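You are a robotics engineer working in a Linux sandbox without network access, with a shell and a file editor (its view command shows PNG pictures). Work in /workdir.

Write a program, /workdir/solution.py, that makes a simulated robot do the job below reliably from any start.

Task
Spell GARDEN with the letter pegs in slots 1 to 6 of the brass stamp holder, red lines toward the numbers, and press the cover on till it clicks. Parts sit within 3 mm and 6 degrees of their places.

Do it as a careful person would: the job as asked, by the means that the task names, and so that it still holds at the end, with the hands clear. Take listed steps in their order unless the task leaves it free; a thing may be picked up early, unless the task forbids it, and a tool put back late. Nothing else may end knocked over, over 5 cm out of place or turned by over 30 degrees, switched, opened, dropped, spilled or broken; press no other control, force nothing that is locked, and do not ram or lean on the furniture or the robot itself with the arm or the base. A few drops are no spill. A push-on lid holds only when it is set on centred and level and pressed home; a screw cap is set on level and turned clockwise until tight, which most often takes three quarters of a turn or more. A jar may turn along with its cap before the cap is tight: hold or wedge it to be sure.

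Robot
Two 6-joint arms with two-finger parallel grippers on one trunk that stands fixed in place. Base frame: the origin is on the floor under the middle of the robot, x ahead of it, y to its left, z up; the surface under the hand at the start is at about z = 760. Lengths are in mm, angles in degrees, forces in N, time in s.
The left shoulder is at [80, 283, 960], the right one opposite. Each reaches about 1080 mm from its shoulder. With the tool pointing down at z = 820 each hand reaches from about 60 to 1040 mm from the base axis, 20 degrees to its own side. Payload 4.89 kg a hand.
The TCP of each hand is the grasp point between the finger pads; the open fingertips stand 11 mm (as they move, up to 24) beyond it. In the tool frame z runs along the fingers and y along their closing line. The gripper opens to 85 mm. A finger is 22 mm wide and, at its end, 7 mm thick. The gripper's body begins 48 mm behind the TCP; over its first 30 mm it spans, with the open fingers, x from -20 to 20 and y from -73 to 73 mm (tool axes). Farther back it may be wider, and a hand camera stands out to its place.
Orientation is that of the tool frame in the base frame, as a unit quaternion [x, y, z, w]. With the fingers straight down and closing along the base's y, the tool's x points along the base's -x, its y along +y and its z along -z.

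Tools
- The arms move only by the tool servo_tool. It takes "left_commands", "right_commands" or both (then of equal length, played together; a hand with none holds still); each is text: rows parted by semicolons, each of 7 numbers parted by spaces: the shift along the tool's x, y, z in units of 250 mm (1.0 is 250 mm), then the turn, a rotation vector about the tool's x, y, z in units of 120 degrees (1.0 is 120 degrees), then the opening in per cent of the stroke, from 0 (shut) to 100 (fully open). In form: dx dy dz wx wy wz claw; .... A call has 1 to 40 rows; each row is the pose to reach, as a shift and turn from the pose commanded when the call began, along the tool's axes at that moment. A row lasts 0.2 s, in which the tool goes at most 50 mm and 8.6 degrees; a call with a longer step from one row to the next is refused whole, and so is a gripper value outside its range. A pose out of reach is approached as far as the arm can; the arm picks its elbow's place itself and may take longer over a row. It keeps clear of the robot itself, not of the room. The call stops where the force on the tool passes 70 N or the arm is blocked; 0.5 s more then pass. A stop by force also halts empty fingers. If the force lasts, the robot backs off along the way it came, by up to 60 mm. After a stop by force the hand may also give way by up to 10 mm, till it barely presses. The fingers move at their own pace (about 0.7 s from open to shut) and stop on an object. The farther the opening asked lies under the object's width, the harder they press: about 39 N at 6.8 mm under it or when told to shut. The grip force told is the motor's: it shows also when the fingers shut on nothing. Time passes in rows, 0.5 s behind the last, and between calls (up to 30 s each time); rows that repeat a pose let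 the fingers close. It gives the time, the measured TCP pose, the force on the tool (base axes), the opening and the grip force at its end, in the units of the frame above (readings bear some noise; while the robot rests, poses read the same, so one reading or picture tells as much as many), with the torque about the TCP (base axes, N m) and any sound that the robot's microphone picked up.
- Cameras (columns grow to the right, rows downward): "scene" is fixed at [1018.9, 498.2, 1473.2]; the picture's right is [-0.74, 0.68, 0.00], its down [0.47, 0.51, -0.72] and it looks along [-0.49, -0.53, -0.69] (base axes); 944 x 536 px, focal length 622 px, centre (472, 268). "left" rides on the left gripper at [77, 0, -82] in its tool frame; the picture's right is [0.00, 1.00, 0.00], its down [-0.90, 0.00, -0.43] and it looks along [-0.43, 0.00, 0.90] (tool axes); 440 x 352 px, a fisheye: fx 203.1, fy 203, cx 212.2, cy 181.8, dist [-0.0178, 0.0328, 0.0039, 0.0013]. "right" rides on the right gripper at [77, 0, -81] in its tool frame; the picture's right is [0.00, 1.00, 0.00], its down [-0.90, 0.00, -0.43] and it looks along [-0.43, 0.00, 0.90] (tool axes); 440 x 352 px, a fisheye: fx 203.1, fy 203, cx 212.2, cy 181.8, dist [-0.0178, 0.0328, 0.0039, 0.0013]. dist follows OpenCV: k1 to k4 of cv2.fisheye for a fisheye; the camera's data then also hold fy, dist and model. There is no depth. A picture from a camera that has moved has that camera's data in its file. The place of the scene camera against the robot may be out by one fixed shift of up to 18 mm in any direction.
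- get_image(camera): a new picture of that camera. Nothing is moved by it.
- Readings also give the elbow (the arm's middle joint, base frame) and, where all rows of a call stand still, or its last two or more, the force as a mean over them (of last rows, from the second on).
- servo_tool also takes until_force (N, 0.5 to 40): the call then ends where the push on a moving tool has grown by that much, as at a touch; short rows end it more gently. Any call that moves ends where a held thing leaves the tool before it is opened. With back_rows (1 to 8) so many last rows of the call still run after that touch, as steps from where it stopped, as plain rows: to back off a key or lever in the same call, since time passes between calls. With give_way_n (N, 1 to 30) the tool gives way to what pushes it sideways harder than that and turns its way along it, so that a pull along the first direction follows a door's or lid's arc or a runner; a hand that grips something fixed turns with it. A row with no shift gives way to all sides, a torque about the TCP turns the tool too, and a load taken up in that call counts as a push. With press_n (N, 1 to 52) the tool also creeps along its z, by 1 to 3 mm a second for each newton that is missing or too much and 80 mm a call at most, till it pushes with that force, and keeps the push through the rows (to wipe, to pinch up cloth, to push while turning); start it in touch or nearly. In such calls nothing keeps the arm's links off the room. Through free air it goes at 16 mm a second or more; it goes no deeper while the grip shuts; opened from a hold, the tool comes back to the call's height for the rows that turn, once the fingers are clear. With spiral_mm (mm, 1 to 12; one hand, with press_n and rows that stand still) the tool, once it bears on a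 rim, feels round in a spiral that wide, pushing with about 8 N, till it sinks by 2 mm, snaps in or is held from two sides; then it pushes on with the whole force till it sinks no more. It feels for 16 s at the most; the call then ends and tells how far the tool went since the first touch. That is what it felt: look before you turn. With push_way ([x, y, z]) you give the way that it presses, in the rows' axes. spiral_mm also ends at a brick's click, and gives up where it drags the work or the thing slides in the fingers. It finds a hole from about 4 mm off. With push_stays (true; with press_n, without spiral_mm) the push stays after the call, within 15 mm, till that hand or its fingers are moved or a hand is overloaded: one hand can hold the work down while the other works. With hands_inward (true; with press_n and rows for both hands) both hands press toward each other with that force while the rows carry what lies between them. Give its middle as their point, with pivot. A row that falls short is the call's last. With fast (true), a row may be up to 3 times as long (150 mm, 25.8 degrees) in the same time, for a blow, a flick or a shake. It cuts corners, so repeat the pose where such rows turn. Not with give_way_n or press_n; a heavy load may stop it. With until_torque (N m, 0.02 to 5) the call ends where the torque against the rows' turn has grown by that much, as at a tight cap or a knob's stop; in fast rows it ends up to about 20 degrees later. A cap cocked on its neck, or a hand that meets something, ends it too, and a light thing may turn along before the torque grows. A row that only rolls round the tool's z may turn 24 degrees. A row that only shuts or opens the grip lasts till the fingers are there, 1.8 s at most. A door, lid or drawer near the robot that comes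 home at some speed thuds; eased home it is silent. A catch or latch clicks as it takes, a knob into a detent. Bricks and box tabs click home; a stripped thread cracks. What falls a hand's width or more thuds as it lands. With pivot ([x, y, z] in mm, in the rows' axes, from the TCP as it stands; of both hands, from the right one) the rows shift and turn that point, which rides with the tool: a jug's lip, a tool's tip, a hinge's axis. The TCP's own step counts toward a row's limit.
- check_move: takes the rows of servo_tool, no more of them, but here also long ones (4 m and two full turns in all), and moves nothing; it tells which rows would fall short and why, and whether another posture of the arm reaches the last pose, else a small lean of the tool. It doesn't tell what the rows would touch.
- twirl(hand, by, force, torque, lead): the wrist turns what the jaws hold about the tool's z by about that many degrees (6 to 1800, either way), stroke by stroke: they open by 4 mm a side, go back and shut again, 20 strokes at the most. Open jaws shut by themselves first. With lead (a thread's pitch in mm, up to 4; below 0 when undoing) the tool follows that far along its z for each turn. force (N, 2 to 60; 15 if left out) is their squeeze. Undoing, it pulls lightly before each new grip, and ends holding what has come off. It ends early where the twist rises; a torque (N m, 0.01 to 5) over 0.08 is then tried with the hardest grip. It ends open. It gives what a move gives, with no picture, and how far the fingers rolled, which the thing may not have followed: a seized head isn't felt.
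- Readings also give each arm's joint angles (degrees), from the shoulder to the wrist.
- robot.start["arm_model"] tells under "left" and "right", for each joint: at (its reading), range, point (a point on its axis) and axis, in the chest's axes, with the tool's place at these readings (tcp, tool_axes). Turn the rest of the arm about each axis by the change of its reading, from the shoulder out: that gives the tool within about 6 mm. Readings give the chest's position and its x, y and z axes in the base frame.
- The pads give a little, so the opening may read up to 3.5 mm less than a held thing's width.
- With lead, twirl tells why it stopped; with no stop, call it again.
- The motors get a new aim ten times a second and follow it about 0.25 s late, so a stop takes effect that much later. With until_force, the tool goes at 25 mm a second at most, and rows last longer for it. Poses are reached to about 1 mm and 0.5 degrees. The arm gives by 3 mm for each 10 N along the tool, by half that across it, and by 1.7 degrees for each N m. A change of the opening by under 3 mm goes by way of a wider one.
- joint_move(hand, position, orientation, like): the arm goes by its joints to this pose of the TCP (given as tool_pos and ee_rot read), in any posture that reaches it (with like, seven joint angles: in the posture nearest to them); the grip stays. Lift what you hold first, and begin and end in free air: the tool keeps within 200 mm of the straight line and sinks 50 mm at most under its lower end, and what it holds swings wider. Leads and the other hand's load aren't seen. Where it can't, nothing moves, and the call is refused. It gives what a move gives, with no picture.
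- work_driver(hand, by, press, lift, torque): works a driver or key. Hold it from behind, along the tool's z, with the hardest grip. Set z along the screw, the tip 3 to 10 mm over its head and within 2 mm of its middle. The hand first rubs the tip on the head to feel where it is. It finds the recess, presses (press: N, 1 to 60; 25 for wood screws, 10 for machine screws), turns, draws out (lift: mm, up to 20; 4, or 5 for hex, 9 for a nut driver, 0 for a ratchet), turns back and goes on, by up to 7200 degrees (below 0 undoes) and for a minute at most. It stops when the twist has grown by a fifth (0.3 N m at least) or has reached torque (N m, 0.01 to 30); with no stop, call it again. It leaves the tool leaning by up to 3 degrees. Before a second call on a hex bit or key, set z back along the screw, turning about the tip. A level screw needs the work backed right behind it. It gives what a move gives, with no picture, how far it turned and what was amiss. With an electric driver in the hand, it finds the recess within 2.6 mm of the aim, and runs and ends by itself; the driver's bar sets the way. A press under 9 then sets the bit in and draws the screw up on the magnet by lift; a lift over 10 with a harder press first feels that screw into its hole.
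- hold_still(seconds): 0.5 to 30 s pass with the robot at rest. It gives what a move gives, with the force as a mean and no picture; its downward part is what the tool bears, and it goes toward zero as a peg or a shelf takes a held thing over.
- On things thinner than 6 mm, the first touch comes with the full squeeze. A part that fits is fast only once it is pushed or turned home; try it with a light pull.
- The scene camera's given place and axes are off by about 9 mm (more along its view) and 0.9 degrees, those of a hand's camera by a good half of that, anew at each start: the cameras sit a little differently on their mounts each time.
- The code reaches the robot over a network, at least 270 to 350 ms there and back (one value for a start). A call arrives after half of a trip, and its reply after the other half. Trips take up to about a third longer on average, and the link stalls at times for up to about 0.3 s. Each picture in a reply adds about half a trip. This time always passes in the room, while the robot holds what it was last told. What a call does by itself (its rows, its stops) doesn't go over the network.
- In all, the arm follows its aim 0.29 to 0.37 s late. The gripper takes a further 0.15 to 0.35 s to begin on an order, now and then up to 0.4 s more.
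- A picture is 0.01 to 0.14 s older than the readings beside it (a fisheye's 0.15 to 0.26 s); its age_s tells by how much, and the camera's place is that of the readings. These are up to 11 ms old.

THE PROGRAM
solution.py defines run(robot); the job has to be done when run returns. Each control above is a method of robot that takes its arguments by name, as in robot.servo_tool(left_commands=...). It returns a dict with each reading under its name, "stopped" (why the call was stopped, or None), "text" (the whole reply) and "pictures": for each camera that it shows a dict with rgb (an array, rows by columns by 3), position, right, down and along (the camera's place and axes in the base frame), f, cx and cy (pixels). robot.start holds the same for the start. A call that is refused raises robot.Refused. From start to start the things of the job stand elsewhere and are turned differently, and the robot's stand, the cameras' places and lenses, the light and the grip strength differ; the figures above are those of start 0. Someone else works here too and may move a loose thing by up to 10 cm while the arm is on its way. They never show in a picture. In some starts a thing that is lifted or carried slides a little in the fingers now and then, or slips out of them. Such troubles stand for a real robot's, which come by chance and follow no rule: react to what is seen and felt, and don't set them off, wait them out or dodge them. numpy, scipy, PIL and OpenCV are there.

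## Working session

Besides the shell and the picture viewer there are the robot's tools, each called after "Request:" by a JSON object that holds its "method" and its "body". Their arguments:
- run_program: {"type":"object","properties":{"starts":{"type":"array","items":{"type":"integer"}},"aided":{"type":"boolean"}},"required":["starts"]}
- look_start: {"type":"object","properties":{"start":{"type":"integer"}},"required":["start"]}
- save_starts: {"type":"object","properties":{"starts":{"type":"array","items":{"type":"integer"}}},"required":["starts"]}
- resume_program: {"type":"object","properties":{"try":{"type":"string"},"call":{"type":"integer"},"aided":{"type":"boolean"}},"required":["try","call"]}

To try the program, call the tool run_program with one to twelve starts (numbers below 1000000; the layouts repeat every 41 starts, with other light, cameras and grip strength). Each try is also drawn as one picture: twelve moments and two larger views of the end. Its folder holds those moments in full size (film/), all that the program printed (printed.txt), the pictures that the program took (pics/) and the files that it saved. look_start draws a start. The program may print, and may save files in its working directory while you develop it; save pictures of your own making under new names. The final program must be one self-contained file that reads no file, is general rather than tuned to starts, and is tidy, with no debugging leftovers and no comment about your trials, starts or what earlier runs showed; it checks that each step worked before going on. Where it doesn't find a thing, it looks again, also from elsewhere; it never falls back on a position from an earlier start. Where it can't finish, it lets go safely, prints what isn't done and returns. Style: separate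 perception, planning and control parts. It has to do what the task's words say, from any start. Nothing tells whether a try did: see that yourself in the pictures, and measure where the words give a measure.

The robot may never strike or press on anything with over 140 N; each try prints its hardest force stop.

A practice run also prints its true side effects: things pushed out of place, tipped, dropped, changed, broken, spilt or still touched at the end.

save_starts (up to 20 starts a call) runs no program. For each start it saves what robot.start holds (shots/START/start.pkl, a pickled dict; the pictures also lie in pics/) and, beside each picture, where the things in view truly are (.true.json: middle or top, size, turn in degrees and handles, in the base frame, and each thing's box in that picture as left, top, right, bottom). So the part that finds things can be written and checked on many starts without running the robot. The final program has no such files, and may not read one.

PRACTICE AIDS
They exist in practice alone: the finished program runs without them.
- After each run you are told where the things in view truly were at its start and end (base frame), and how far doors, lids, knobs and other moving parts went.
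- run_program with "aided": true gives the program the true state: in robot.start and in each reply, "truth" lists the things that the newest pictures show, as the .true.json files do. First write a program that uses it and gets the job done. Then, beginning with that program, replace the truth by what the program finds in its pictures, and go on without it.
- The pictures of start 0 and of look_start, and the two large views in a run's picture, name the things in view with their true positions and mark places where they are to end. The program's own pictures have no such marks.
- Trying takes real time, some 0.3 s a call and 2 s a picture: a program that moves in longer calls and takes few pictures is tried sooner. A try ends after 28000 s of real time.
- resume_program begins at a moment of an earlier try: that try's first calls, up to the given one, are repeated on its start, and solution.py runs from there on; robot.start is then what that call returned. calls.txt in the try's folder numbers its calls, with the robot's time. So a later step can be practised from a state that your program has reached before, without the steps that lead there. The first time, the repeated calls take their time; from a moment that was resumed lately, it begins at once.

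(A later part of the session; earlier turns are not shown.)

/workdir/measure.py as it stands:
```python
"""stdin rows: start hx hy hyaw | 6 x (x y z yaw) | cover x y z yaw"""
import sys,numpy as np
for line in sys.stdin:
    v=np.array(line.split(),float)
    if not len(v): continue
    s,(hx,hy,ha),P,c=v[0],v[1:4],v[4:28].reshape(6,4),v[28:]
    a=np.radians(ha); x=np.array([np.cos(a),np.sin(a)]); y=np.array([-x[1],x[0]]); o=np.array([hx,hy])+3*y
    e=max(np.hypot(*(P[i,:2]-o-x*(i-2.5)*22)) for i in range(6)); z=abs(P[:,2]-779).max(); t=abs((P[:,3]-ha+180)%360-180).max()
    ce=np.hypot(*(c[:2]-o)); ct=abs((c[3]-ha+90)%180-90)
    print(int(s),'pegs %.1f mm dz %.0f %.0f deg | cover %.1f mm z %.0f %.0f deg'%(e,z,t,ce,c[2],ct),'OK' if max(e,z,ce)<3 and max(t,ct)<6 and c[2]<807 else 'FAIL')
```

Request:
{"method": "run_program", "body": {"starts": [3060,3061,3062,3063,3064,3065,3066,3067,3068,3069,3070,3096]}}

```text
start 3060: the program ran to its end; ended at 407 s after 170 calls; force stops 0; side effects: none; picture: runs/062_start3060/film.png
truly, at the start (base frame, mm): stamp holder middle [643.0, -87.0, 777.0], turned 169.0 degrees; letter g peg middle [557.0, 239.0, 786.0], turned -81.0 degrees; letter a peg middle [709.0, 282.0, 786.0], turned -61.0 degrees; letter r peg middle [608.0, -321.0, 786.0], turned -151.0 degrees; letter d peg middle [574.0, 158.0, 786.0], turned 16.0 degrees; letter e peg middle [505.0, 246.0, 778.0], turned 98.0 degrees; letter n peg middle [702.0, -332.0, 786.0], turned 13.0 degrees; clear cover middle [652.0, -296.0, 793.0], turned -87.0 degrees; letter t peg middle [625.0, 232.0, 786.0], turned -14.0 degrees; letter s peg middle [683.0, 190.0, 786.0], turned 167.0 degrees; first letter board middle [626.0, 200.0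, 764.0], turned -98.0 degrees; letter b peg middle [553.0, -301.0, 786.0], turned 96.0 degrees; second letter board middle [608.0, -298.0, 764.0], turned -87.0 degrees; square acrylic block middle [802.0, -222.0, 770.0], turned -77.0 degrees; long lettering stamp middle [802.0, -222.0, 764.0], turned 103.0 degrees; ink pad lid middle [864.0, -328.0, 766.0], turned -4.0 degrees
truly, at the end (base frame, mm): stamp holder middle [642.0, -87.0, 777.0], turned 169.0 degrees; letter g peg middle [696.0, -101.0, 779.0], turned 169.0 degrees; letter a peg middle [674.0, -97.0, 779.0], turned 169.0 degrees; letter r peg middle [652.0, -92.0, 779.0], turned 169.0 degrees; letter d peg middle [631.0, -88.0, 779.0], turned 169.0 degrees; letter e peg middle [609.0, -84.0, 779.0], turned 169.0 degrees; letter n peg middle [587.0, -79.0, 779.0], turned 169.0 degrees; clear cover middle [642.0, -90.0, 805.0], turned -11.0 degrees; letter b peg middle [553.0, -301.0, 786.0], turned 96.0 degrees; second letter board middle [608.0, -298.0, 764.0], turned -87.0 degrees; letter t peg middle [625.0, 232.0, 786.0], turned -14.0 degrees; white tag middle [790.0, -660.0, 760.0], turned -96.0 degrees; first letter board middle [626.0, 200.0, 764.0], turned -98.0 degrees; letter s peg middle [683.0, 190.0, 786.0], turned 167.0 degrees
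GARDEN is set and the cover has clicked on.

start 3061: the program ran to its end; ended at 514 s after 207 calls; force stops 0; side effects: none; picture: runs/062_start3061/film.png
truly, at the start (base frame, mm): stamp holder middle [625.0, -13.0, 777.0], turned -146.0 degrees; letter g peg middle [652.0, 309.0, 786.0], turned -159.0 degrees; letter a peg middle [653.0, 206.0, 786.0], turned -21.0 degrees; letter r peg middle [567.0, -395.0, 770.0], turned -85.0 degrees; letter d peg middle [546.0, 185.0, 786.0], turned 31.0 degrees; letter e peg middle [525.0, 308.0, 786.0], turned -170.0 degrees; letter n peg middle [479.0, -146.0, 773.0], turned 83.0 degrees; clear cover middle [675.0, -240.0, 793.0], turned -90.0 degrees; letter b peg middle [575.0, -240.0, 786.0], turned 93.0 degrees; second letter board middle [630.0, -240.0, 764.0], turned -90.0 degrees; letter t peg middle [606.0, 294.0, 786.0], turned -2.0 degrees; letter s peg middle [671.0, 264.0, 786.0], turned 179.0 degrees; first letter board middle [613.0, 262.0, 764.0], turned -86.0 degrees; square acrylic block middle [802.0, -172.0, 770.0], turned -77.0 degrees; long lettering stamp middle [802.0, -172.0, 764.0], turned 103.0 degrees; ink pad lid middle [864.0, -278.0, 766.0], turned -4.0 degrees
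truly, at the end (base frame, mm): stamp holder middle [624.0, -13.0, 777.0], turned -146.0 degrees; letter g peg middle [672.0, 15.0, 779.0], turned -146.0 degrees; letter a peg middle [653.0, 3.0, 779.0], turned -147.0 degrees; letter r peg middle [635.0, -9.0, 779.0], turned -146.0 degrees; letter d peg middle [617.0, -22.0, 779.0], turned -146.0 degrees; letter e peg middle [598.0, -33.0, 779.0], turned -146.0 degrees; letter n peg middle [580.0, -46.0, 779.0], turned -146.0 degrees; clear cover middle [626.0, -15.0, 805.0], turned -146.0 degrees; letter t peg middle [606.0, 294.0, 786.0], turned -2.0 degrees; letter b peg middle [575.0, -240.0, 786.0], turned 93.0 degrees; first letter board middle [613.0, 262.0, 764.0], turned -86.0 degrees; letter s peg middle [671.0, 264.0, 786.0], turned 179.0 degrees; white tag middle [790.0, -610.0, 760.0], turned -96.0 degrees; second letter board middle [630.0, -240.0, 764.0], turned -90.0 degrees
truly, parts that move: heat tool switch slides from 0 (shut) to 12 (open) mm: 0 at the start, 0 to 0 on the way, 0 at the end
GARDEN is set and the cover has clicked on.

start 3062: the program ran to its end; ended at 451 s after 180 calls; force stops 0; side effects: none; picture: runs/062_start3062/film.png
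truly, at the start (base frame, mm): stamp holder middle [701.0, -42.0, 777.0], turned -143.0 degrees; letter g peg middle [583.0, 228.0, 786.0], turned 93.0 degrees; letter a peg middle [724.0, 66.0, 778.0], turned -72.0 degrees; letter r peg middle [672.0, -255.0, 786.0], turned -177.0 degrees; letter d peg middle [710.0, 257.0, 786.0], turned 10.0 degrees; letter e peg middle [593.0, 69.0, 770.0], turned -41.0 degrees; letter n peg middle [665.0, -402.0, 786.0], turned -124.0 degrees; clear cover middle [721.0, -307.0, 793.0], turned -92.0 degrees; letter b peg middle [621.0, -304.0, 786.0], turned 91.0 degrees; letter t peg middle [648.0, 233.0, 786.0], turned -3.0 degrees; letter s peg middle [713.0, 203.0, 786.0], turned 178.0 degrees; first letter board middle [655.0, 202.0, 764.0], turned -87.0 degrees; second letter board middle [676.0, -305.0, 764.0], turned -92.0 degrees; square acrylic block middle [852.0, -222.0, 770.0], turned -77.0 degrees; long lettering stamp middle [852.0, -222.0, 764.0], turned 103.0 degrees
truly, at the end (base frame, mm): stamp holder middle [701.0, -42.0, 777.0], turned -143.0 degrees; letter g peg middle [747.0, -12.0, 779.0], turned -143.0 degrees; letter a peg middle [729.0, -25.0, 779.0], turned -143.0 degrees; letter r peg middle [712.0, -38.0, 779.0], turned -143.0 degrees; letter d peg middle [694.0, -52.0, 779.0], turned -143.0 degrees; letter e peg middle [676.0, -65.0, 779.0], turned -143.0 degrees; letter n peg middle [659.0, -78.0, 779.0], turned -143.0 degrees; clear cover middle [703.0, -45.0, 805.0], turned -143.0 degrees; letter b peg middle [622.0, -304.0, 786.0], turned 91.0 degrees; second letter board middle [676.0, -305.0, 764.0], turned -92.0 degrees; letter t peg middle [648.0, 233.0, 786.0], turned -3.0 degrees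; first letter board middle [655.0, 202.0, 764.0], turned -87.0 degrees; letter s peg middle [713.0, 203.0, 786.0], turned 178.0 degrees
GARDEN is set and the cover has clicked on.

start 3063: the program ran to its end; ended at 449 s after 183 calls; force stops 0; side effects: none; picture: runs/062_start3063/film.png
truly, at the start (base frame, mm): stamp holder middle [668.0, 4.0, 777.0], turned -78.0 degrees; letter g peg middle [533.0, 228.0, 786.0], turned -126.0 degrees; letter a peg middle [539.0, 107.0, 778.0], turned -59.0 degrees; letter r peg middle [627.0, -191.0, 786.0], turned 24.0 degrees; letter d peg middle [596.0, 331.0, 786.0], turned 49.0 degrees; letter e peg middle [569.0, 295.0, 786.0], turned -150.0 degrees; letter n peg middle [528.0, -279.0, 786.0], turned 41.0 degrees; clear cover middle [698.0, -319.0, 789.0], turned 153.0 degrees; letter t peg middle [627.0, 302.0, 786.0], turned -11.0 degrees; letter b peg middle [559.0, -235.0, 786.0], turned 86.0 degrees; second letter board middle [614.0, -241.0, 764.0], turned -97.0 degrees; first letter board middle [629.0, 270.0, 764.0], turned -95.0 degrees; letter s peg middle [686.0, 263.0, 786.0], turned 170.0 degrees; square acrylic block middle [802.0, -172.0, 770.0], turned -77.0 degrees; long lettering stamp middle [802.0, -172.0, 764.0], turned 103.0 degrees; ink pad lid middle [864.0, -278.0, 766.0], turned -4.0 degrees
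truly, at the end (base frame, mm): stamp holder middle [668.0, 4.0, 777.0], turned -77.0 degrees; letter g peg middle [659.0, 58.0, 779.0], turned -78.0 degrees; letter a peg middle [664.0, 36.0, 779.0], turned -78.0 degrees; letter r peg middle [668.0, 15.0, 779.0], turned -77.0 degrees; letter d peg middle [673.0, -7.0, 779.0], turned -78.0 degrees; letter e peg middle [678.0, -28.0, 779.0], turned -78.0 degrees; letter n peg middle [683.0, -50.0, 779.0], turned -78.0 degrees; clear cover middle [671.0, 4.0, 805.0], turned 103.0 degrees; letter t peg middle [627.0, 302.0, 786.0], turned -11.0 degrees; letter b peg middle [559.0, -234.0, 786.0], turned 86.0 degrees; first letter board middle [629.0, 270.0, 764.0], turned -95.0 degrees; white tag middle [790.0, -610.0, 760.0], turned -96.0 degrees; letter s peg middle [686.0, 263.0, 786.0], turned 170.0 degrees; second letter board middle [613.0, -241.0, 764.0], turned -97.0 degrees
truly, parts that move: heat tool switch slides from 0 (shut) to 12 (open) mm: 0 at the start, 0 to 0 on the way, 0 at the end
GARDEN is set and the cover has clicked on.

start 3064: the program ran to its end; ended at 518 s after 214 calls; force stops 0; side effects: none; picture: runs/062_start3064/film.png
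truly, at the start (base frame, mm): stamp holder middle [706.0, 104.0, 777.0], turned -163.0 degrees; letter g peg middle [606.0, 316.0, 786.0], turned -49.0 degrees; letter a peg middle [704.0, 447.0, 773.0], turned -160.0 degrees; letter r peg middle [627.0, -92.0, 786.0], turned 91.0 degrees; letter d peg middle [586.0, 426.0, 773.0], turned 166.0 degrees; letter e peg middle [621.0, 210.0, 786.0], turned 104.0 degrees; letter n peg middle [644.0, -251.0, 786.0], turned 125.0 degrees; clear cover middle [698.0, -181.0, 793.0], turned -91.0 degrees; letter b peg middle [598.0, -179.0, 786.0], turned 92.0 degrees; letter t peg middle [671.0, 325.0, 786.0], turned 5.0 degrees; second letter board middle [653.0, -180.0, 764.0], turned -91.0 degrees; letter s peg middle [740.0, 303.0, 786.0], turned -174.0 degrees; first letter board middle [682.0, 294.0, 764.0], turned -79.0 degrees; square acrylic block middle [852.0, -72.0, 770.0], turned -77.0 degrees; long lettering stamp middle [852.0, -72.0, 764.0], turned 103.0 degrees
truly, at the end (base frame, mm): stamp holder middle [706.0, 104.0, 777.0], turned -163.0 degrees; letter g peg middle [760.0, 117.0, 779.0], turned -163.0 degrees; letter a peg middle [739.0, 110.0, 779.0], turned -163.0 degrees; letter r peg middle [718.0, 104.0, 779.0], turned -163.0 degrees; letter d peg middle [697.0, 98.0, 779.0], turned -163.0 degrees; letter e peg middle [676.0, 91.0, 779.0], turned -162.0 degrees; letter n peg middle [655.0, 85.0, 779.0], turned -163.0 degrees; clear cover middle [707.0, 101.0, 805.0], turned -163.0 degrees; letter t peg middle [671.0, 325.0, 786.0], turned 5.0 degrees; first letter board middle [682.0, 294.0, 764.0], turned -79.0 degrees; letter s peg middle [740.0, 303.0, 786.0], turned -174.0 degrees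; white tag middle [840.0, -510.0, 760.0], turned -96.0 degrees; letter b peg middle [598.0, -179.0, 786.0], turned 92.0 degrees; second letter board middle [653.0, -180.0, 764.0], turned -91.0 degrees
set_letter: the peg is not where it was
GARDEN is set and the cover has clicked on.

start 3065: the program ran to its end; ended at 564 s after 223 calls; force stops 0; side effects: none; picture: runs/062_start3065/film.png
truly, at the start (base frame, mm): stamp holder middle [698.0, 103.0, 777.0], turned 173.0 degrees; letter g peg middle [659.0, 254.0, 786.0], turned -59.0 degrees; letter a peg middle [795.0, 451.0, 770.0], turned 11.0 degrees; letter r peg middle [743.0, -208.0, 786.0], turned -18.0 degrees; letter d peg middle [624.0, 365.0, 786.0], turned -166.0 degrees; letter e peg middle [671.0, 423.0, 786.0], turned -6.0 degrees; letter n peg middle [700.0, -191.0, 786.0], turned -15.0 degrees; clear cover middle [614.0, -39.0, 789.0], turned 163.0 degrees; letter t peg middle [674.0, 356.0, 786.0], turned 3.0 degrees; first letter board middle [683.0, 325.0, 764.0], turned -81.0 degrees; letter b peg middle [610.0, -109.0, 786.0], turned 87.0 degrees; letter s peg middle [741.0, 332.0, 786.0], turned -176.0 degrees; second letter board middle [664.0, -115.0, 764.0], turned -96.0 degrees; square acrylic block middle [852.0, -72.0, 770.0], turned -77.0 degrees; long lettering stamp middle [852.0, -72.0, 764.0], turned 103.0 degrees
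truly, at the end (base frame, mm): stamp holder middle [612.0, 98.0, 777.0], turned 175.0 degrees; letter g peg middle [666.0, 91.0, 779.0], turned 175.0 degrees; letter a peg middle [644.0, 93.0, 779.0], turned 175.0 degrees; letter r peg middle [622.0, 94.0, 779.0], turned 175.0 degrees; letter d peg middle [600.0, 96.0, 779.0], turned 175.0 degrees; letter e peg middle [579.0, 98.0, 779.0], turned 175.0 degrees; letter n peg middle [557.0, 100.0, 779.0], turned 175.0 degrees; clear cover middle [612.0, 95.0, 805.0], turned 175.0 degrees; letter t peg middle [674.0, 356.0, 786.0], turned 3.0 degrees; first letter board middle [683.0, 325.0, 764.0], turned -81.0 degrees; letter s peg middle [741.0, 332.0, 786.0], turned -176.0 degrees; white tag middle [840.0, -510.0, 760.0], turned -96.0 degrees
truly, parts that move: heat tool switch slides from 0 (shut) to 12 (open) mm: 0 at the start, 0 to 0 on the way, 0 at the end
GARDEN is set and the cover has clicked on.

start 3066: the program ran to its end; ended at 597 s after 236 calls; force stops 0; side effects: none; picture: runs/062_start3066/film.png
truly, at the start (base frame, mm): stamp holder middle [694.0, 20.0, 777.0], turned -63.0 degrees; letter g peg middle [600.0, 414.0, 773.0], turned 2.0 degrees; letter a peg middle [597.0, 216.0, 786.0], turned 86.0 degrees; letter r peg middle [699.0, -145.0, 786.0], turned -72.0 degrees; letter d peg middle [764.0, 155.0, 778.0], turned 61.0 degrees; letter e peg middle [794.0, 307.0, 778.0], turned -73.0 degrees; letter n peg middle [657.0, -300.0, 786.0], turned 105.0 degrees; clear cover middle [710.0, -263.0, 789.0], turned -93.0 degrees; letter b peg middle [611.0, -211.0, 786.0], turned 87.0 degrees; second letter board middle [665.0, -216.0, 764.0], turned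 -96.0 degrees; letter t peg middle [675.0, 311.0, 786.0], turned -1.0 degrees; first letter board middle [683.0, 280.0, 764.0], turned -85.0 degrees; letter s peg middle [741.0, 283.0, 786.0], turned -180.0 degrees; square acrylic block middle [852.0, -122.0, 770.0], turned -77.0 degrees; ink pad lid middle [914.0, -228.0, 766.0], turned -4.0 degrees; long lettering stamp middle [852.0, -122.0, 764.0], turned 103.0 degrees
truly, at the end (base frame, mm): stamp holder middle [694.0, 20.0, 777.0], turned -63.0 degrees; letter g peg middle [672.0, 70.0, 779.0], turned -64.0 degrees; letter a peg middle [682.0, 51.0, 779.0], turned -63.0 degrees; letter r peg middle [692.0, 31.0, 779.0], turned -63.0 degrees; letter d peg middle [702.0, 11.0, 779.0], turned -63.0 degrees; letter e peg middle [712.0, -8.0, 779.0], turned -64.0 degrees; letter n peg middle [722.0, -28.0, 779.0], turned -63.0 degrees; clear cover middle [697.0, 21.0, 805.0], turned -63.0 degrees; letter t peg middle [675.0, 311.0, 786.0], turned -1.0 degrees; first letter board middle [683.0, 280.0, 764.0], turned -85.0 degrees; letter b peg middle [611.0, -210.0, 786.0], turned 87.0 degrees; letter s peg middle [741.0, 283.0, 786.0], turned -180.0 degrees; white tag middle [840.0, -560.0, 760.0], turned -96.0 degrees; second letter board middle [665.0, -216.0, 764.0], turned -96.0 degrees
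truly, parts that move: heat tool switch slides from 0 (shut) to 12 (open) mm: 0 at the start, 0 to 0 on the way, 0 at the end
set_letter: the peg is not where it was
set_cover: the right hand lost what it held
set_cover: the right hand lost what it held
GARDEN is set and the cover has clicked on.

start 3067: the program ran to its end; ended at 577 s after 226 calls; force stops 0; side effects: none; picture: runs/062_start3067/film.png
truly, at the start (base frame, mm): stamp holder middle [652.0, 79.0, 777.0], turned -33.0 degrees; letter g peg middle [554.0, 249.0, 786.0], turned -10.0 degrees; letter a peg middle [530.0, 346.0, 786.0], turned -177.0 degrees; letter r peg middle [625.0, -301.0, 770.0], turned -102.0 degrees; letter d peg middle [646.0, 403.0, 786.0], turned -1.0 degrees; letter e peg middle [750.0, 361.0, 771.0], turned 180.0 degrees; letter n peg middle [624.0, -50.0, 786.0], turned 172.0 degrees; clear cover middle [570.0, -195.0, 789.0], turned 174.0 degrees; letter t peg middle [614.0, 354.0, 786.0], turned -13.0 degrees; letter b peg middle [575.0, -140.0, 786.0], turned 93.0 degrees; first letter board middle [615.0, 321.0, 764.0], turned -97.0 degrees; letter s peg middle [672.0, 312.0, 786.0], turned 168.0 degrees; second letter board middle [630.0, -140.0, 764.0], turned -90.0 degrees; square acrylic block middle [802.0, -72.0, 770.0], turned -77.0 degrees; long lettering stamp middle [802.0, -72.0, 764.0], turned 103.0 degrees; ink pad lid middle [864.0, -178.0, 766.0], turned -4.0 degrees
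truly, at the end (base frame, mm): stamp holder middle [654.0, 77.0, 777.0], turned -33.0 degrees; letter g peg middle [610.0, 110.0, 779.0], turned -34.0 degrees; letter a peg middle [629.0, 98.0, 779.0], turned -34.0 degrees; letter r peg middle [647.0, 86.0, 779.0], turned -34.0 degrees; letter d peg middle [665.0, 74.0, 779.0], turned -33.0 degrees; letter e peg middle [684.0, 62.0, 779.0], turned -34.0 degrees; letter n peg middle [702.0, 49.0, 779.0], turned -33.0 degrees; clear cover middle [656.0, 80.0, 805.0], turned 147.0 degrees; letter t peg middle [614.0, 354.0, 786.0], turned -13.0 degrees; first letter board middle [615.0, 321.0, 764.0], turned -97.0 degrees; letter s peg middle [672.0, 312.0, 786.0], turned 168.0 degrees; white tag middle [790.0, -510.0, 760.0], turned -96.0 degrees; letter b peg middle [575.0, -140.0, 786.0], turned 93.0 degrees
truly, parts that move: heat tool switch slides from 0 (shut) to 12 (open) mm: 0 at the start, 0 to 0 on the way, 0 at the end
set_letter: the left hand lost what it held
GARDEN is set and the cover has clicked on.

start 3068: the program ran to its end; ended at 413 s after 170 calls; force stops 0; side effects: none; picture: runs/062_start3068/film.png
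truly, at the start (base frame, mm): stamp holder middle [675.0, 147.0, 777.0], turned -83.0 degrees; letter g peg middle [578.0, 276.0, 786.0], turned 108.0 degrees; letter a peg middle [589.0, 343.0, 786.0], turned 131.0 degrees; letter r peg middle [575.0, 6.0, 786.0], turned -97.0 degrees; letter d peg middle [729.0, 457.0, 786.0], turned -160.0 degrees; letter e peg middle [656.0, 287.0, 786.0], turned -179.0 degrees; letter n peg middle [728.0, -118.0, 786.0], turned 146.0 degrees; clear cover middle [568.0, -203.0, 789.0], turned 123.0 degrees; letter b peg middle [575.0, -90.0, 786.0], turned 93.0 degrees; second letter board middle [630.0, -90.0, 764.0], turned -90.0 degrees; letter t peg middle [626.0, 402.0, 786.0], turned -10.0 degrees; square acrylic block middle [802.0, -22.0, 770.0], turned -77.0 degrees; long lettering stamp middle [802.0, -22.0, 764.0], turned 103.0 degrees; first letter board middle [629.0, 370.0, 764.0], turned -94.0 degrees; letter s peg middle [687.0, 364.0, 786.0], turned 171.0 degrees; ink pad lid middle [864.0, -128.0, 766.0], turned -4.0 degrees
truly, at the end (base frame, mm): stamp holder middle [676.0, 147.0, 777.0], turned -83.0 degrees; letter g peg middle [672.0, 202.0, 779.0], turned -83.0 degrees; letter a peg middle [675.0, 180.0, 779.0], turned -83.0 degrees; letter r peg middle [678.0, 158.0, 779.0], turned -83.0 degrees; letter d peg middle [680.0, 137.0, 779.0], turned -82.0 degrees; letter e peg middle [683.0, 115.0, 779.0], turned -83.0 degrees; letter n peg middle [685.0, 93.0, 779.0], turned -83.0 degrees; clear cover middle [679.0, 148.0, 805.0], turned 97.0 degrees; letter t peg middle [626.0, 402.0, 786.0], turned -10.0 degrees; first letter board middle [629.0, 370.0, 764.0], turned -94.0 degrees; letter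 s peg middle [687.0, 364.0, 786.0], turned 171.0 degrees; white tag middle [790.0, -460.0, 760.0], turned -96.0 degrees; heat tool switch middle [910.0, -471.0, 820.0], slid to 0.0 (shut 0.0, open 12.0)
truly, parts that move: heat tool switch slides from 0 (shut) to 12 (open) mm: 0 at the start, 0 to 0 on the way, 0 at the end
GARDEN is set and the cover has clicked on.

start 3069: the program ran to its end; ended at 411 s after 169 calls; force stops 0; side effects: none; picture: runs/062_start3069/film.png
truly, at the start (base frame, mm): stamp holder middle [625.0, 6.0, 777.0], turned -172.0 degrees; letter g peg middle [519.0, 232.0, 786.0], turned 124.0 degrees; letter a peg middle [529.0, 349.0, 786.0], turned -5.0 degrees; letter r peg middle [607.0, -122.0, 786.0], turned -166.0 degrees; letter d peg middle [703.0, 217.0, 786.0], turned -178.0 degrees; letter e peg middle [568.0, 300.0, 786.0], turned 57.0 degrees; letter n peg middle [533.0, -246.0, 786.0], turned 66.0 degrees; clear cover middle [682.0, -146.0, 789.0], turned 104.0 degrees; letter b peg middle [572.0, -194.0, 786.0], turned 92.0 degrees; second letter board middle [627.0, -195.0, 764.0], turned -91.0 degrees; letter t peg middle [622.0, 349.0, 786.0], turned -14.0 degrees; first letter board middle [623.0, 317.0, 764.0], turned -98.0 degrees; letter s peg middle [680.0, 307.0, 786.0], turned 167.0 degrees; square acrylic block middle [802.0, -122.0, 770.0], turned -77.0 degrees; long lettering stamp middle [802.0, -122.0, 764.0], turned 103.0 degrees; ink pad lid middle [864.0, -228.0, 766.0], turned -4.0 degrees
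truly, at the end (base frame, mm): stamp holder middle [625.0, 6.0, 777.0], turned -172.0 degrees; letter g peg middle [679.0, 11.0, 779.0], turned -172.0 degrees; letter a peg middle [658.0, 8.0, 779.0], turned -172.0 degrees; letter r peg middle [636.0, 5.0, 779.0], turned -172.0 degrees; letter d peg middle [614.0, 1.0, 779.0], turned -171.0 degrees; letter e peg middle [593.0, -1.0, 779.0], turned -172.0 degrees; letter n peg middle [571.0, -5.0, 779.0], turned -172.0 degrees; clear cover middle [625.0, 3.0, 805.0], turned -172.0 degrees; letter t peg middle [622.0, 349.0, 786.0], turned -14.0 degrees; first letter board middle [623.0, 317.0, 764.0], turned -98.0 degrees; letter s peg middle [680.0, 307.0, 786.0], turned 167.0 degrees; white tag middle [790.0, -560.0, 760.0], turned -96.0 degrees; letter b peg middle [572.0, -194.0, 786.0], turned 92.0 degrees; second letter board middle [627.0, -195.0, 764.0], turned -91.0 degrees
truly, parts that move: heat tool switch slides from 0 (shut) to 12 (open) mm: 0 at the start, 0 to 0 on the way, 0 at the end
GARDEN is set and the cover has clicked on.

start 3070: the program ran to its end; ended at 441 s after 182 calls; force stops 0; side effects: none; picture: runs/062_start3070/film.png
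truly, at the start (base frame, mm): stamp holder middle [630.0, 35.0, 777.0], turned -100.0 degrees; letter g peg middle [713.0, 377.0, 786.0], turned -68.0 degrees; letter a peg middle [568.0, 360.0, 786.0], turned -158.0 degrees; letter r peg middle [603.0, -276.0, 786.0], turned -107.0 degrees; letter d peg middle [637.0, 262.0, 786.0], turned -99.0 degrees; letter e peg middle [697.0, 165.0, 778.0], turned 176.0 degrees; letter n peg middle [624.0, -74.0, 778.0], turned 88.0 degrees; clear cover middle [521.0, -84.0, 785.0], turned 86.0 degrees; letter b peg middle [575.0, -190.0, 786.0], turned 93.0 degrees; second letter board middle [630.0, -190.0, 764.0], turned -90.0 degrees; letter t peg middle [643.0, 354.0, 786.0], turned -6.0 degrees; letter s peg middle [706.0, 320.0, 786.0], turned 175.0 degrees; first letter board middle [648.0, 322.0, 764.0], turned -90.0 degrees; square acrylic block middle [802.0, -122.0, 770.0], turned -77.0 degrees; long lettering stamp middle [802.0, -122.0, 764.0], turned 103.0 degrees; ink pad lid middle [864.0, -228.0, 766.0], turned -4.0 degrees
truly, at the end (base frame, mm): stamp holder middle [631.0, 35.0, 777.0], turned -100.0 degrees; letter g peg middle [643.0, 89.0, 779.0], turned -101.0 degrees; letter a peg middle [639.0, 67.0, 779.0], turned -100.0 degrees; letter r peg middle [635.0, 45.0, 779.0], turned -100.0 degrees; letter d peg middle [632.0, 23.0, 779.0], turned -100.0 degrees; letter e peg middle [628.0, 2.0, 779.0], turned -100.0 degrees; letter n peg middle [624.0, -20.0, 779.0], turned -100.0 degrees; clear cover middle [634.0, 34.0, 805.0], turned 80.0 degrees; letter t peg middle [643.0, 354.0, 786.0], turned -6.0 degrees; first letter board middle [648.0, 322.0, 764.0], turned -90.0 degrees; letter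 s peg middle [706.0, 320.0, 786.0], turned 175.0 degrees; white tag middle [790.0, -560.0, 760.0], turned -96.0 degrees; letter b peg middle [575.0, -190.0, 786.0], turned 93.0 degrees; second letter board middle [630.0, -190.0, 764.0], turned -90.0 degrees
truly, parts that move: heat tool switch slides from 0 (shut) to 12 (open) mm: 0 at the start, 0 to 0 on the way, 0 at the end
GARDEN is set and the cover has clicked on.

start 3096: the program ran to its end; ended at 944 s after 364 calls; force stops 0; side effects: none; picture: runs/062_start3096/film.png
truly, at the start (base frame, mm): stamp holder middle [632.0, 7.0, 777.0], turned -179.0 degrees; letter g peg middle [481.0, 311.0, 770.0], turned -178.0 degrees; letter a peg middle [722.0, 394.0, 773.0], turned -7.0 degrees; letter r peg middle [756.0, -226.0, 773.0], turned -90.0 degrees; letter d peg middle [537.0, 190.0, 786.0], turned 156.0 degrees; letter e peg middle [663.0, 192.0, 786.0], turned 179.0 degrees; letter n peg middle [591.0, -274.0, 786.0], turned 7.0 degrees; clear cover middle [650.0, -142.0, 789.0], turned 99.0 degrees; letter b peg middle [557.0, -175.0, 786.0], turned 91.0 degrees; second letter board middle [612.0, -177.0, 764.0], turned -92.0 degrees; letter t peg middle [618.0, 300.0, 786.0], turned -16.0 degrees; letter s peg middle [674.0, 256.0, 786.0], turned 165.0 degrees; square acrylic block middle [802.0, -122.0, 770.0], turned -77.0 degrees; long lettering stamp middle [802.0, -122.0, 764.0], turned 103.0 degrees; first letter board middle [618.0, 268.0, 764.0], turned -100.0 degrees; ink pad lid middle [864.0, -228.0, 766.0], turned -4.0 degrees
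truly, at the end (base frame, mm): stamp holder middle [554.0, 6.0, 777.0], turned -180.0 degrees; letter g peg middle [609.0, 4.0, 779.0], turned -180.0 degrees; letter a peg middle [587.0, 4.0, 779.0], turned -180.0 degrees; letter r peg middle [565.0, 3.0, 779.0], turned -180.0 degrees; letter d peg middle [543.0, 3.0, 779.0], turned -180.0 degrees; letter e peg middle [521.0, 3.0, 779.0], turned -180.0 degrees; letter n peg middle [499.0, 3.0, 779.0], turned 180.0 degrees; clear cover middle [554.0, 3.0, 805.0], turned -180.0 degrees; letter t peg middle [618.0, 300.0, 786.0], turned -16.0 degrees; first letter board middle [618.0, 268.0, 764.0], turned -100.0 degrees; white tag middle [790.0, -560.0, 760.0], turned -96.0 degrees; letter s peg middle [674.0, 256.0, 786.0], turned 165.0 degrees; letter b peg middle [557.0, -175.0, 786.0], turned 91.0 degrees; second letter board middle [612.0, -177.0, 764.0], turned -92.0 degrees; heat tool switch middle [910.0, -571.0, 820.0], slid to 0.0 (shut 0.0, open 12.0)
truly, parts that move: heat tool switch slides from 0 (shut) to 12 (open) mm: 0 at the start, 0 to 0 on the way, 0 at the end
set_letter: the right hand lost what it held
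set_letter: the left hand lost what it held
set_letter: the left hand lost what it held
set_letter: the right hand lost what it held
GARDEN is set and the cover has clicked on.
```

```bash
cd /workdir && cat > tmp/end_062.txt <<'E'
3060 642 -87 169  696 -101 779 169  674 -97 779 169  652 -92 779 169  631 -88 779 169  609 -84 779 169  587 -79 779 169  642 -90 805 -11
3061 624 -13 -146  672 15 779 -146  653 3 779 -147  635 -9 779 -146  617 -22 779 -146  598 -33 779 -146  580 -46 779 -146  626 -15 805 -146
3062 701 -42 -143  747 -12 779 -143  729 -25 779 -143  712 -38 779 -143  694 -52 779 -143  676 -65 779 -143  659 -78 779 -143  703 -45 805 -143
3063 668 4 -77  659 58 779 -78  664 36 779 -78  668 15 779 -77  673 -7 779 -78  678 -28 779 -78  683 -50 779 -78  671 4 805 103
3064 706 104 -163  760 117 779 -163  739 110 779 -163  718 104 779 -163  697 98 779 -163  676 91 779 -162  655 85 779 -163  707 101 805 -163
3065 612 98 175  666 91 779 175  644 93 779 175  622 94 779 175  600 96 779 175  579 98 779 175  557 100 779 175  612 95 805 175
3066 694 20 -63  672 70 779 -64  682 51 779 -63  692 31 779 -63  702 11 779 -63  712 -8 779 -64  722 -28 779 -63  697 21 805 -63
3067 654 77 -33  610 110 779 -34  629 98 779 -34  647 86 779 -34  665 74 779 -33  684 62 779 -34  702 49 779 -33  656 80 805 147
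3068 676 147 -83  672 202 779 -83  675 180 779 -83  678 158 779 -83  680 137 779 -82  683 115 779 -83  685 93 779 -83  679 148 805 97
3069 625 6 -172  679 11 779 -172  658 8 779 -172  636 5 779 -172  614 1 779 -171  593 -1 779 -172  571 -5 779 -172  625 3 805 -172
3070 631 35 -100  643 89 779 -101  639 67 779 -100  635 45 779 -100  632 23 779 -100  628 2 779 -100  624 -20 779 -100  634 34 805 80
3096 554 6 -180  609 4 779 -180  587 4 779 -180  565 3 779 -180  543 3 779 -180  521 3 779 -180  499 3 779 180  554 3 805 -180
E
python measure.py < tmp/end_062.txt
```

```text
3060 pegs 0.8 mm dz 0 0 deg | cover 0.6 mm z 805 0 deg OK
3061 pegs 1.0 mm dz 0 1 deg | cover 0.6 mm z 805 0 deg OK
3062 pegs 1.0 mm dz 0 0 deg | cover 0.6 mm z 805 0 deg OK
3063 pegs 1.1 mm dz 0 1 deg | cover 0.7 mm z 805 0 deg OK
3064 pegs 1.0 mm dz 0 1 deg | cover 0.2 mm z 805 0 deg OK
3065 pegs 1.1 mm dz 0 0 deg | cover 0.3 mm z 805 0 deg OK
3066 pegs 0.7 mm dz 0 1 deg | cover 0.5 mm z 805 0 deg OK
3067 pegs 1.2 mm dz 0 1 deg | cover 0.6 mm z 805 0 deg OK
3068 pegs 0.7 mm dz 0 1 deg | cover 0.6 mm z 805 0 deg OK
3069 pegs 0.9 mm dz 0 1 deg | cover 0.4 mm z 805 0 deg OK
3070 pegs 0.9 mm dz 0 1 deg | cover 0.5 mm z 805 0 deg OK
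3096 pegs 1.0 mm dz 0 0 deg | cover 0.0 mm z 805 0 deg OK
```

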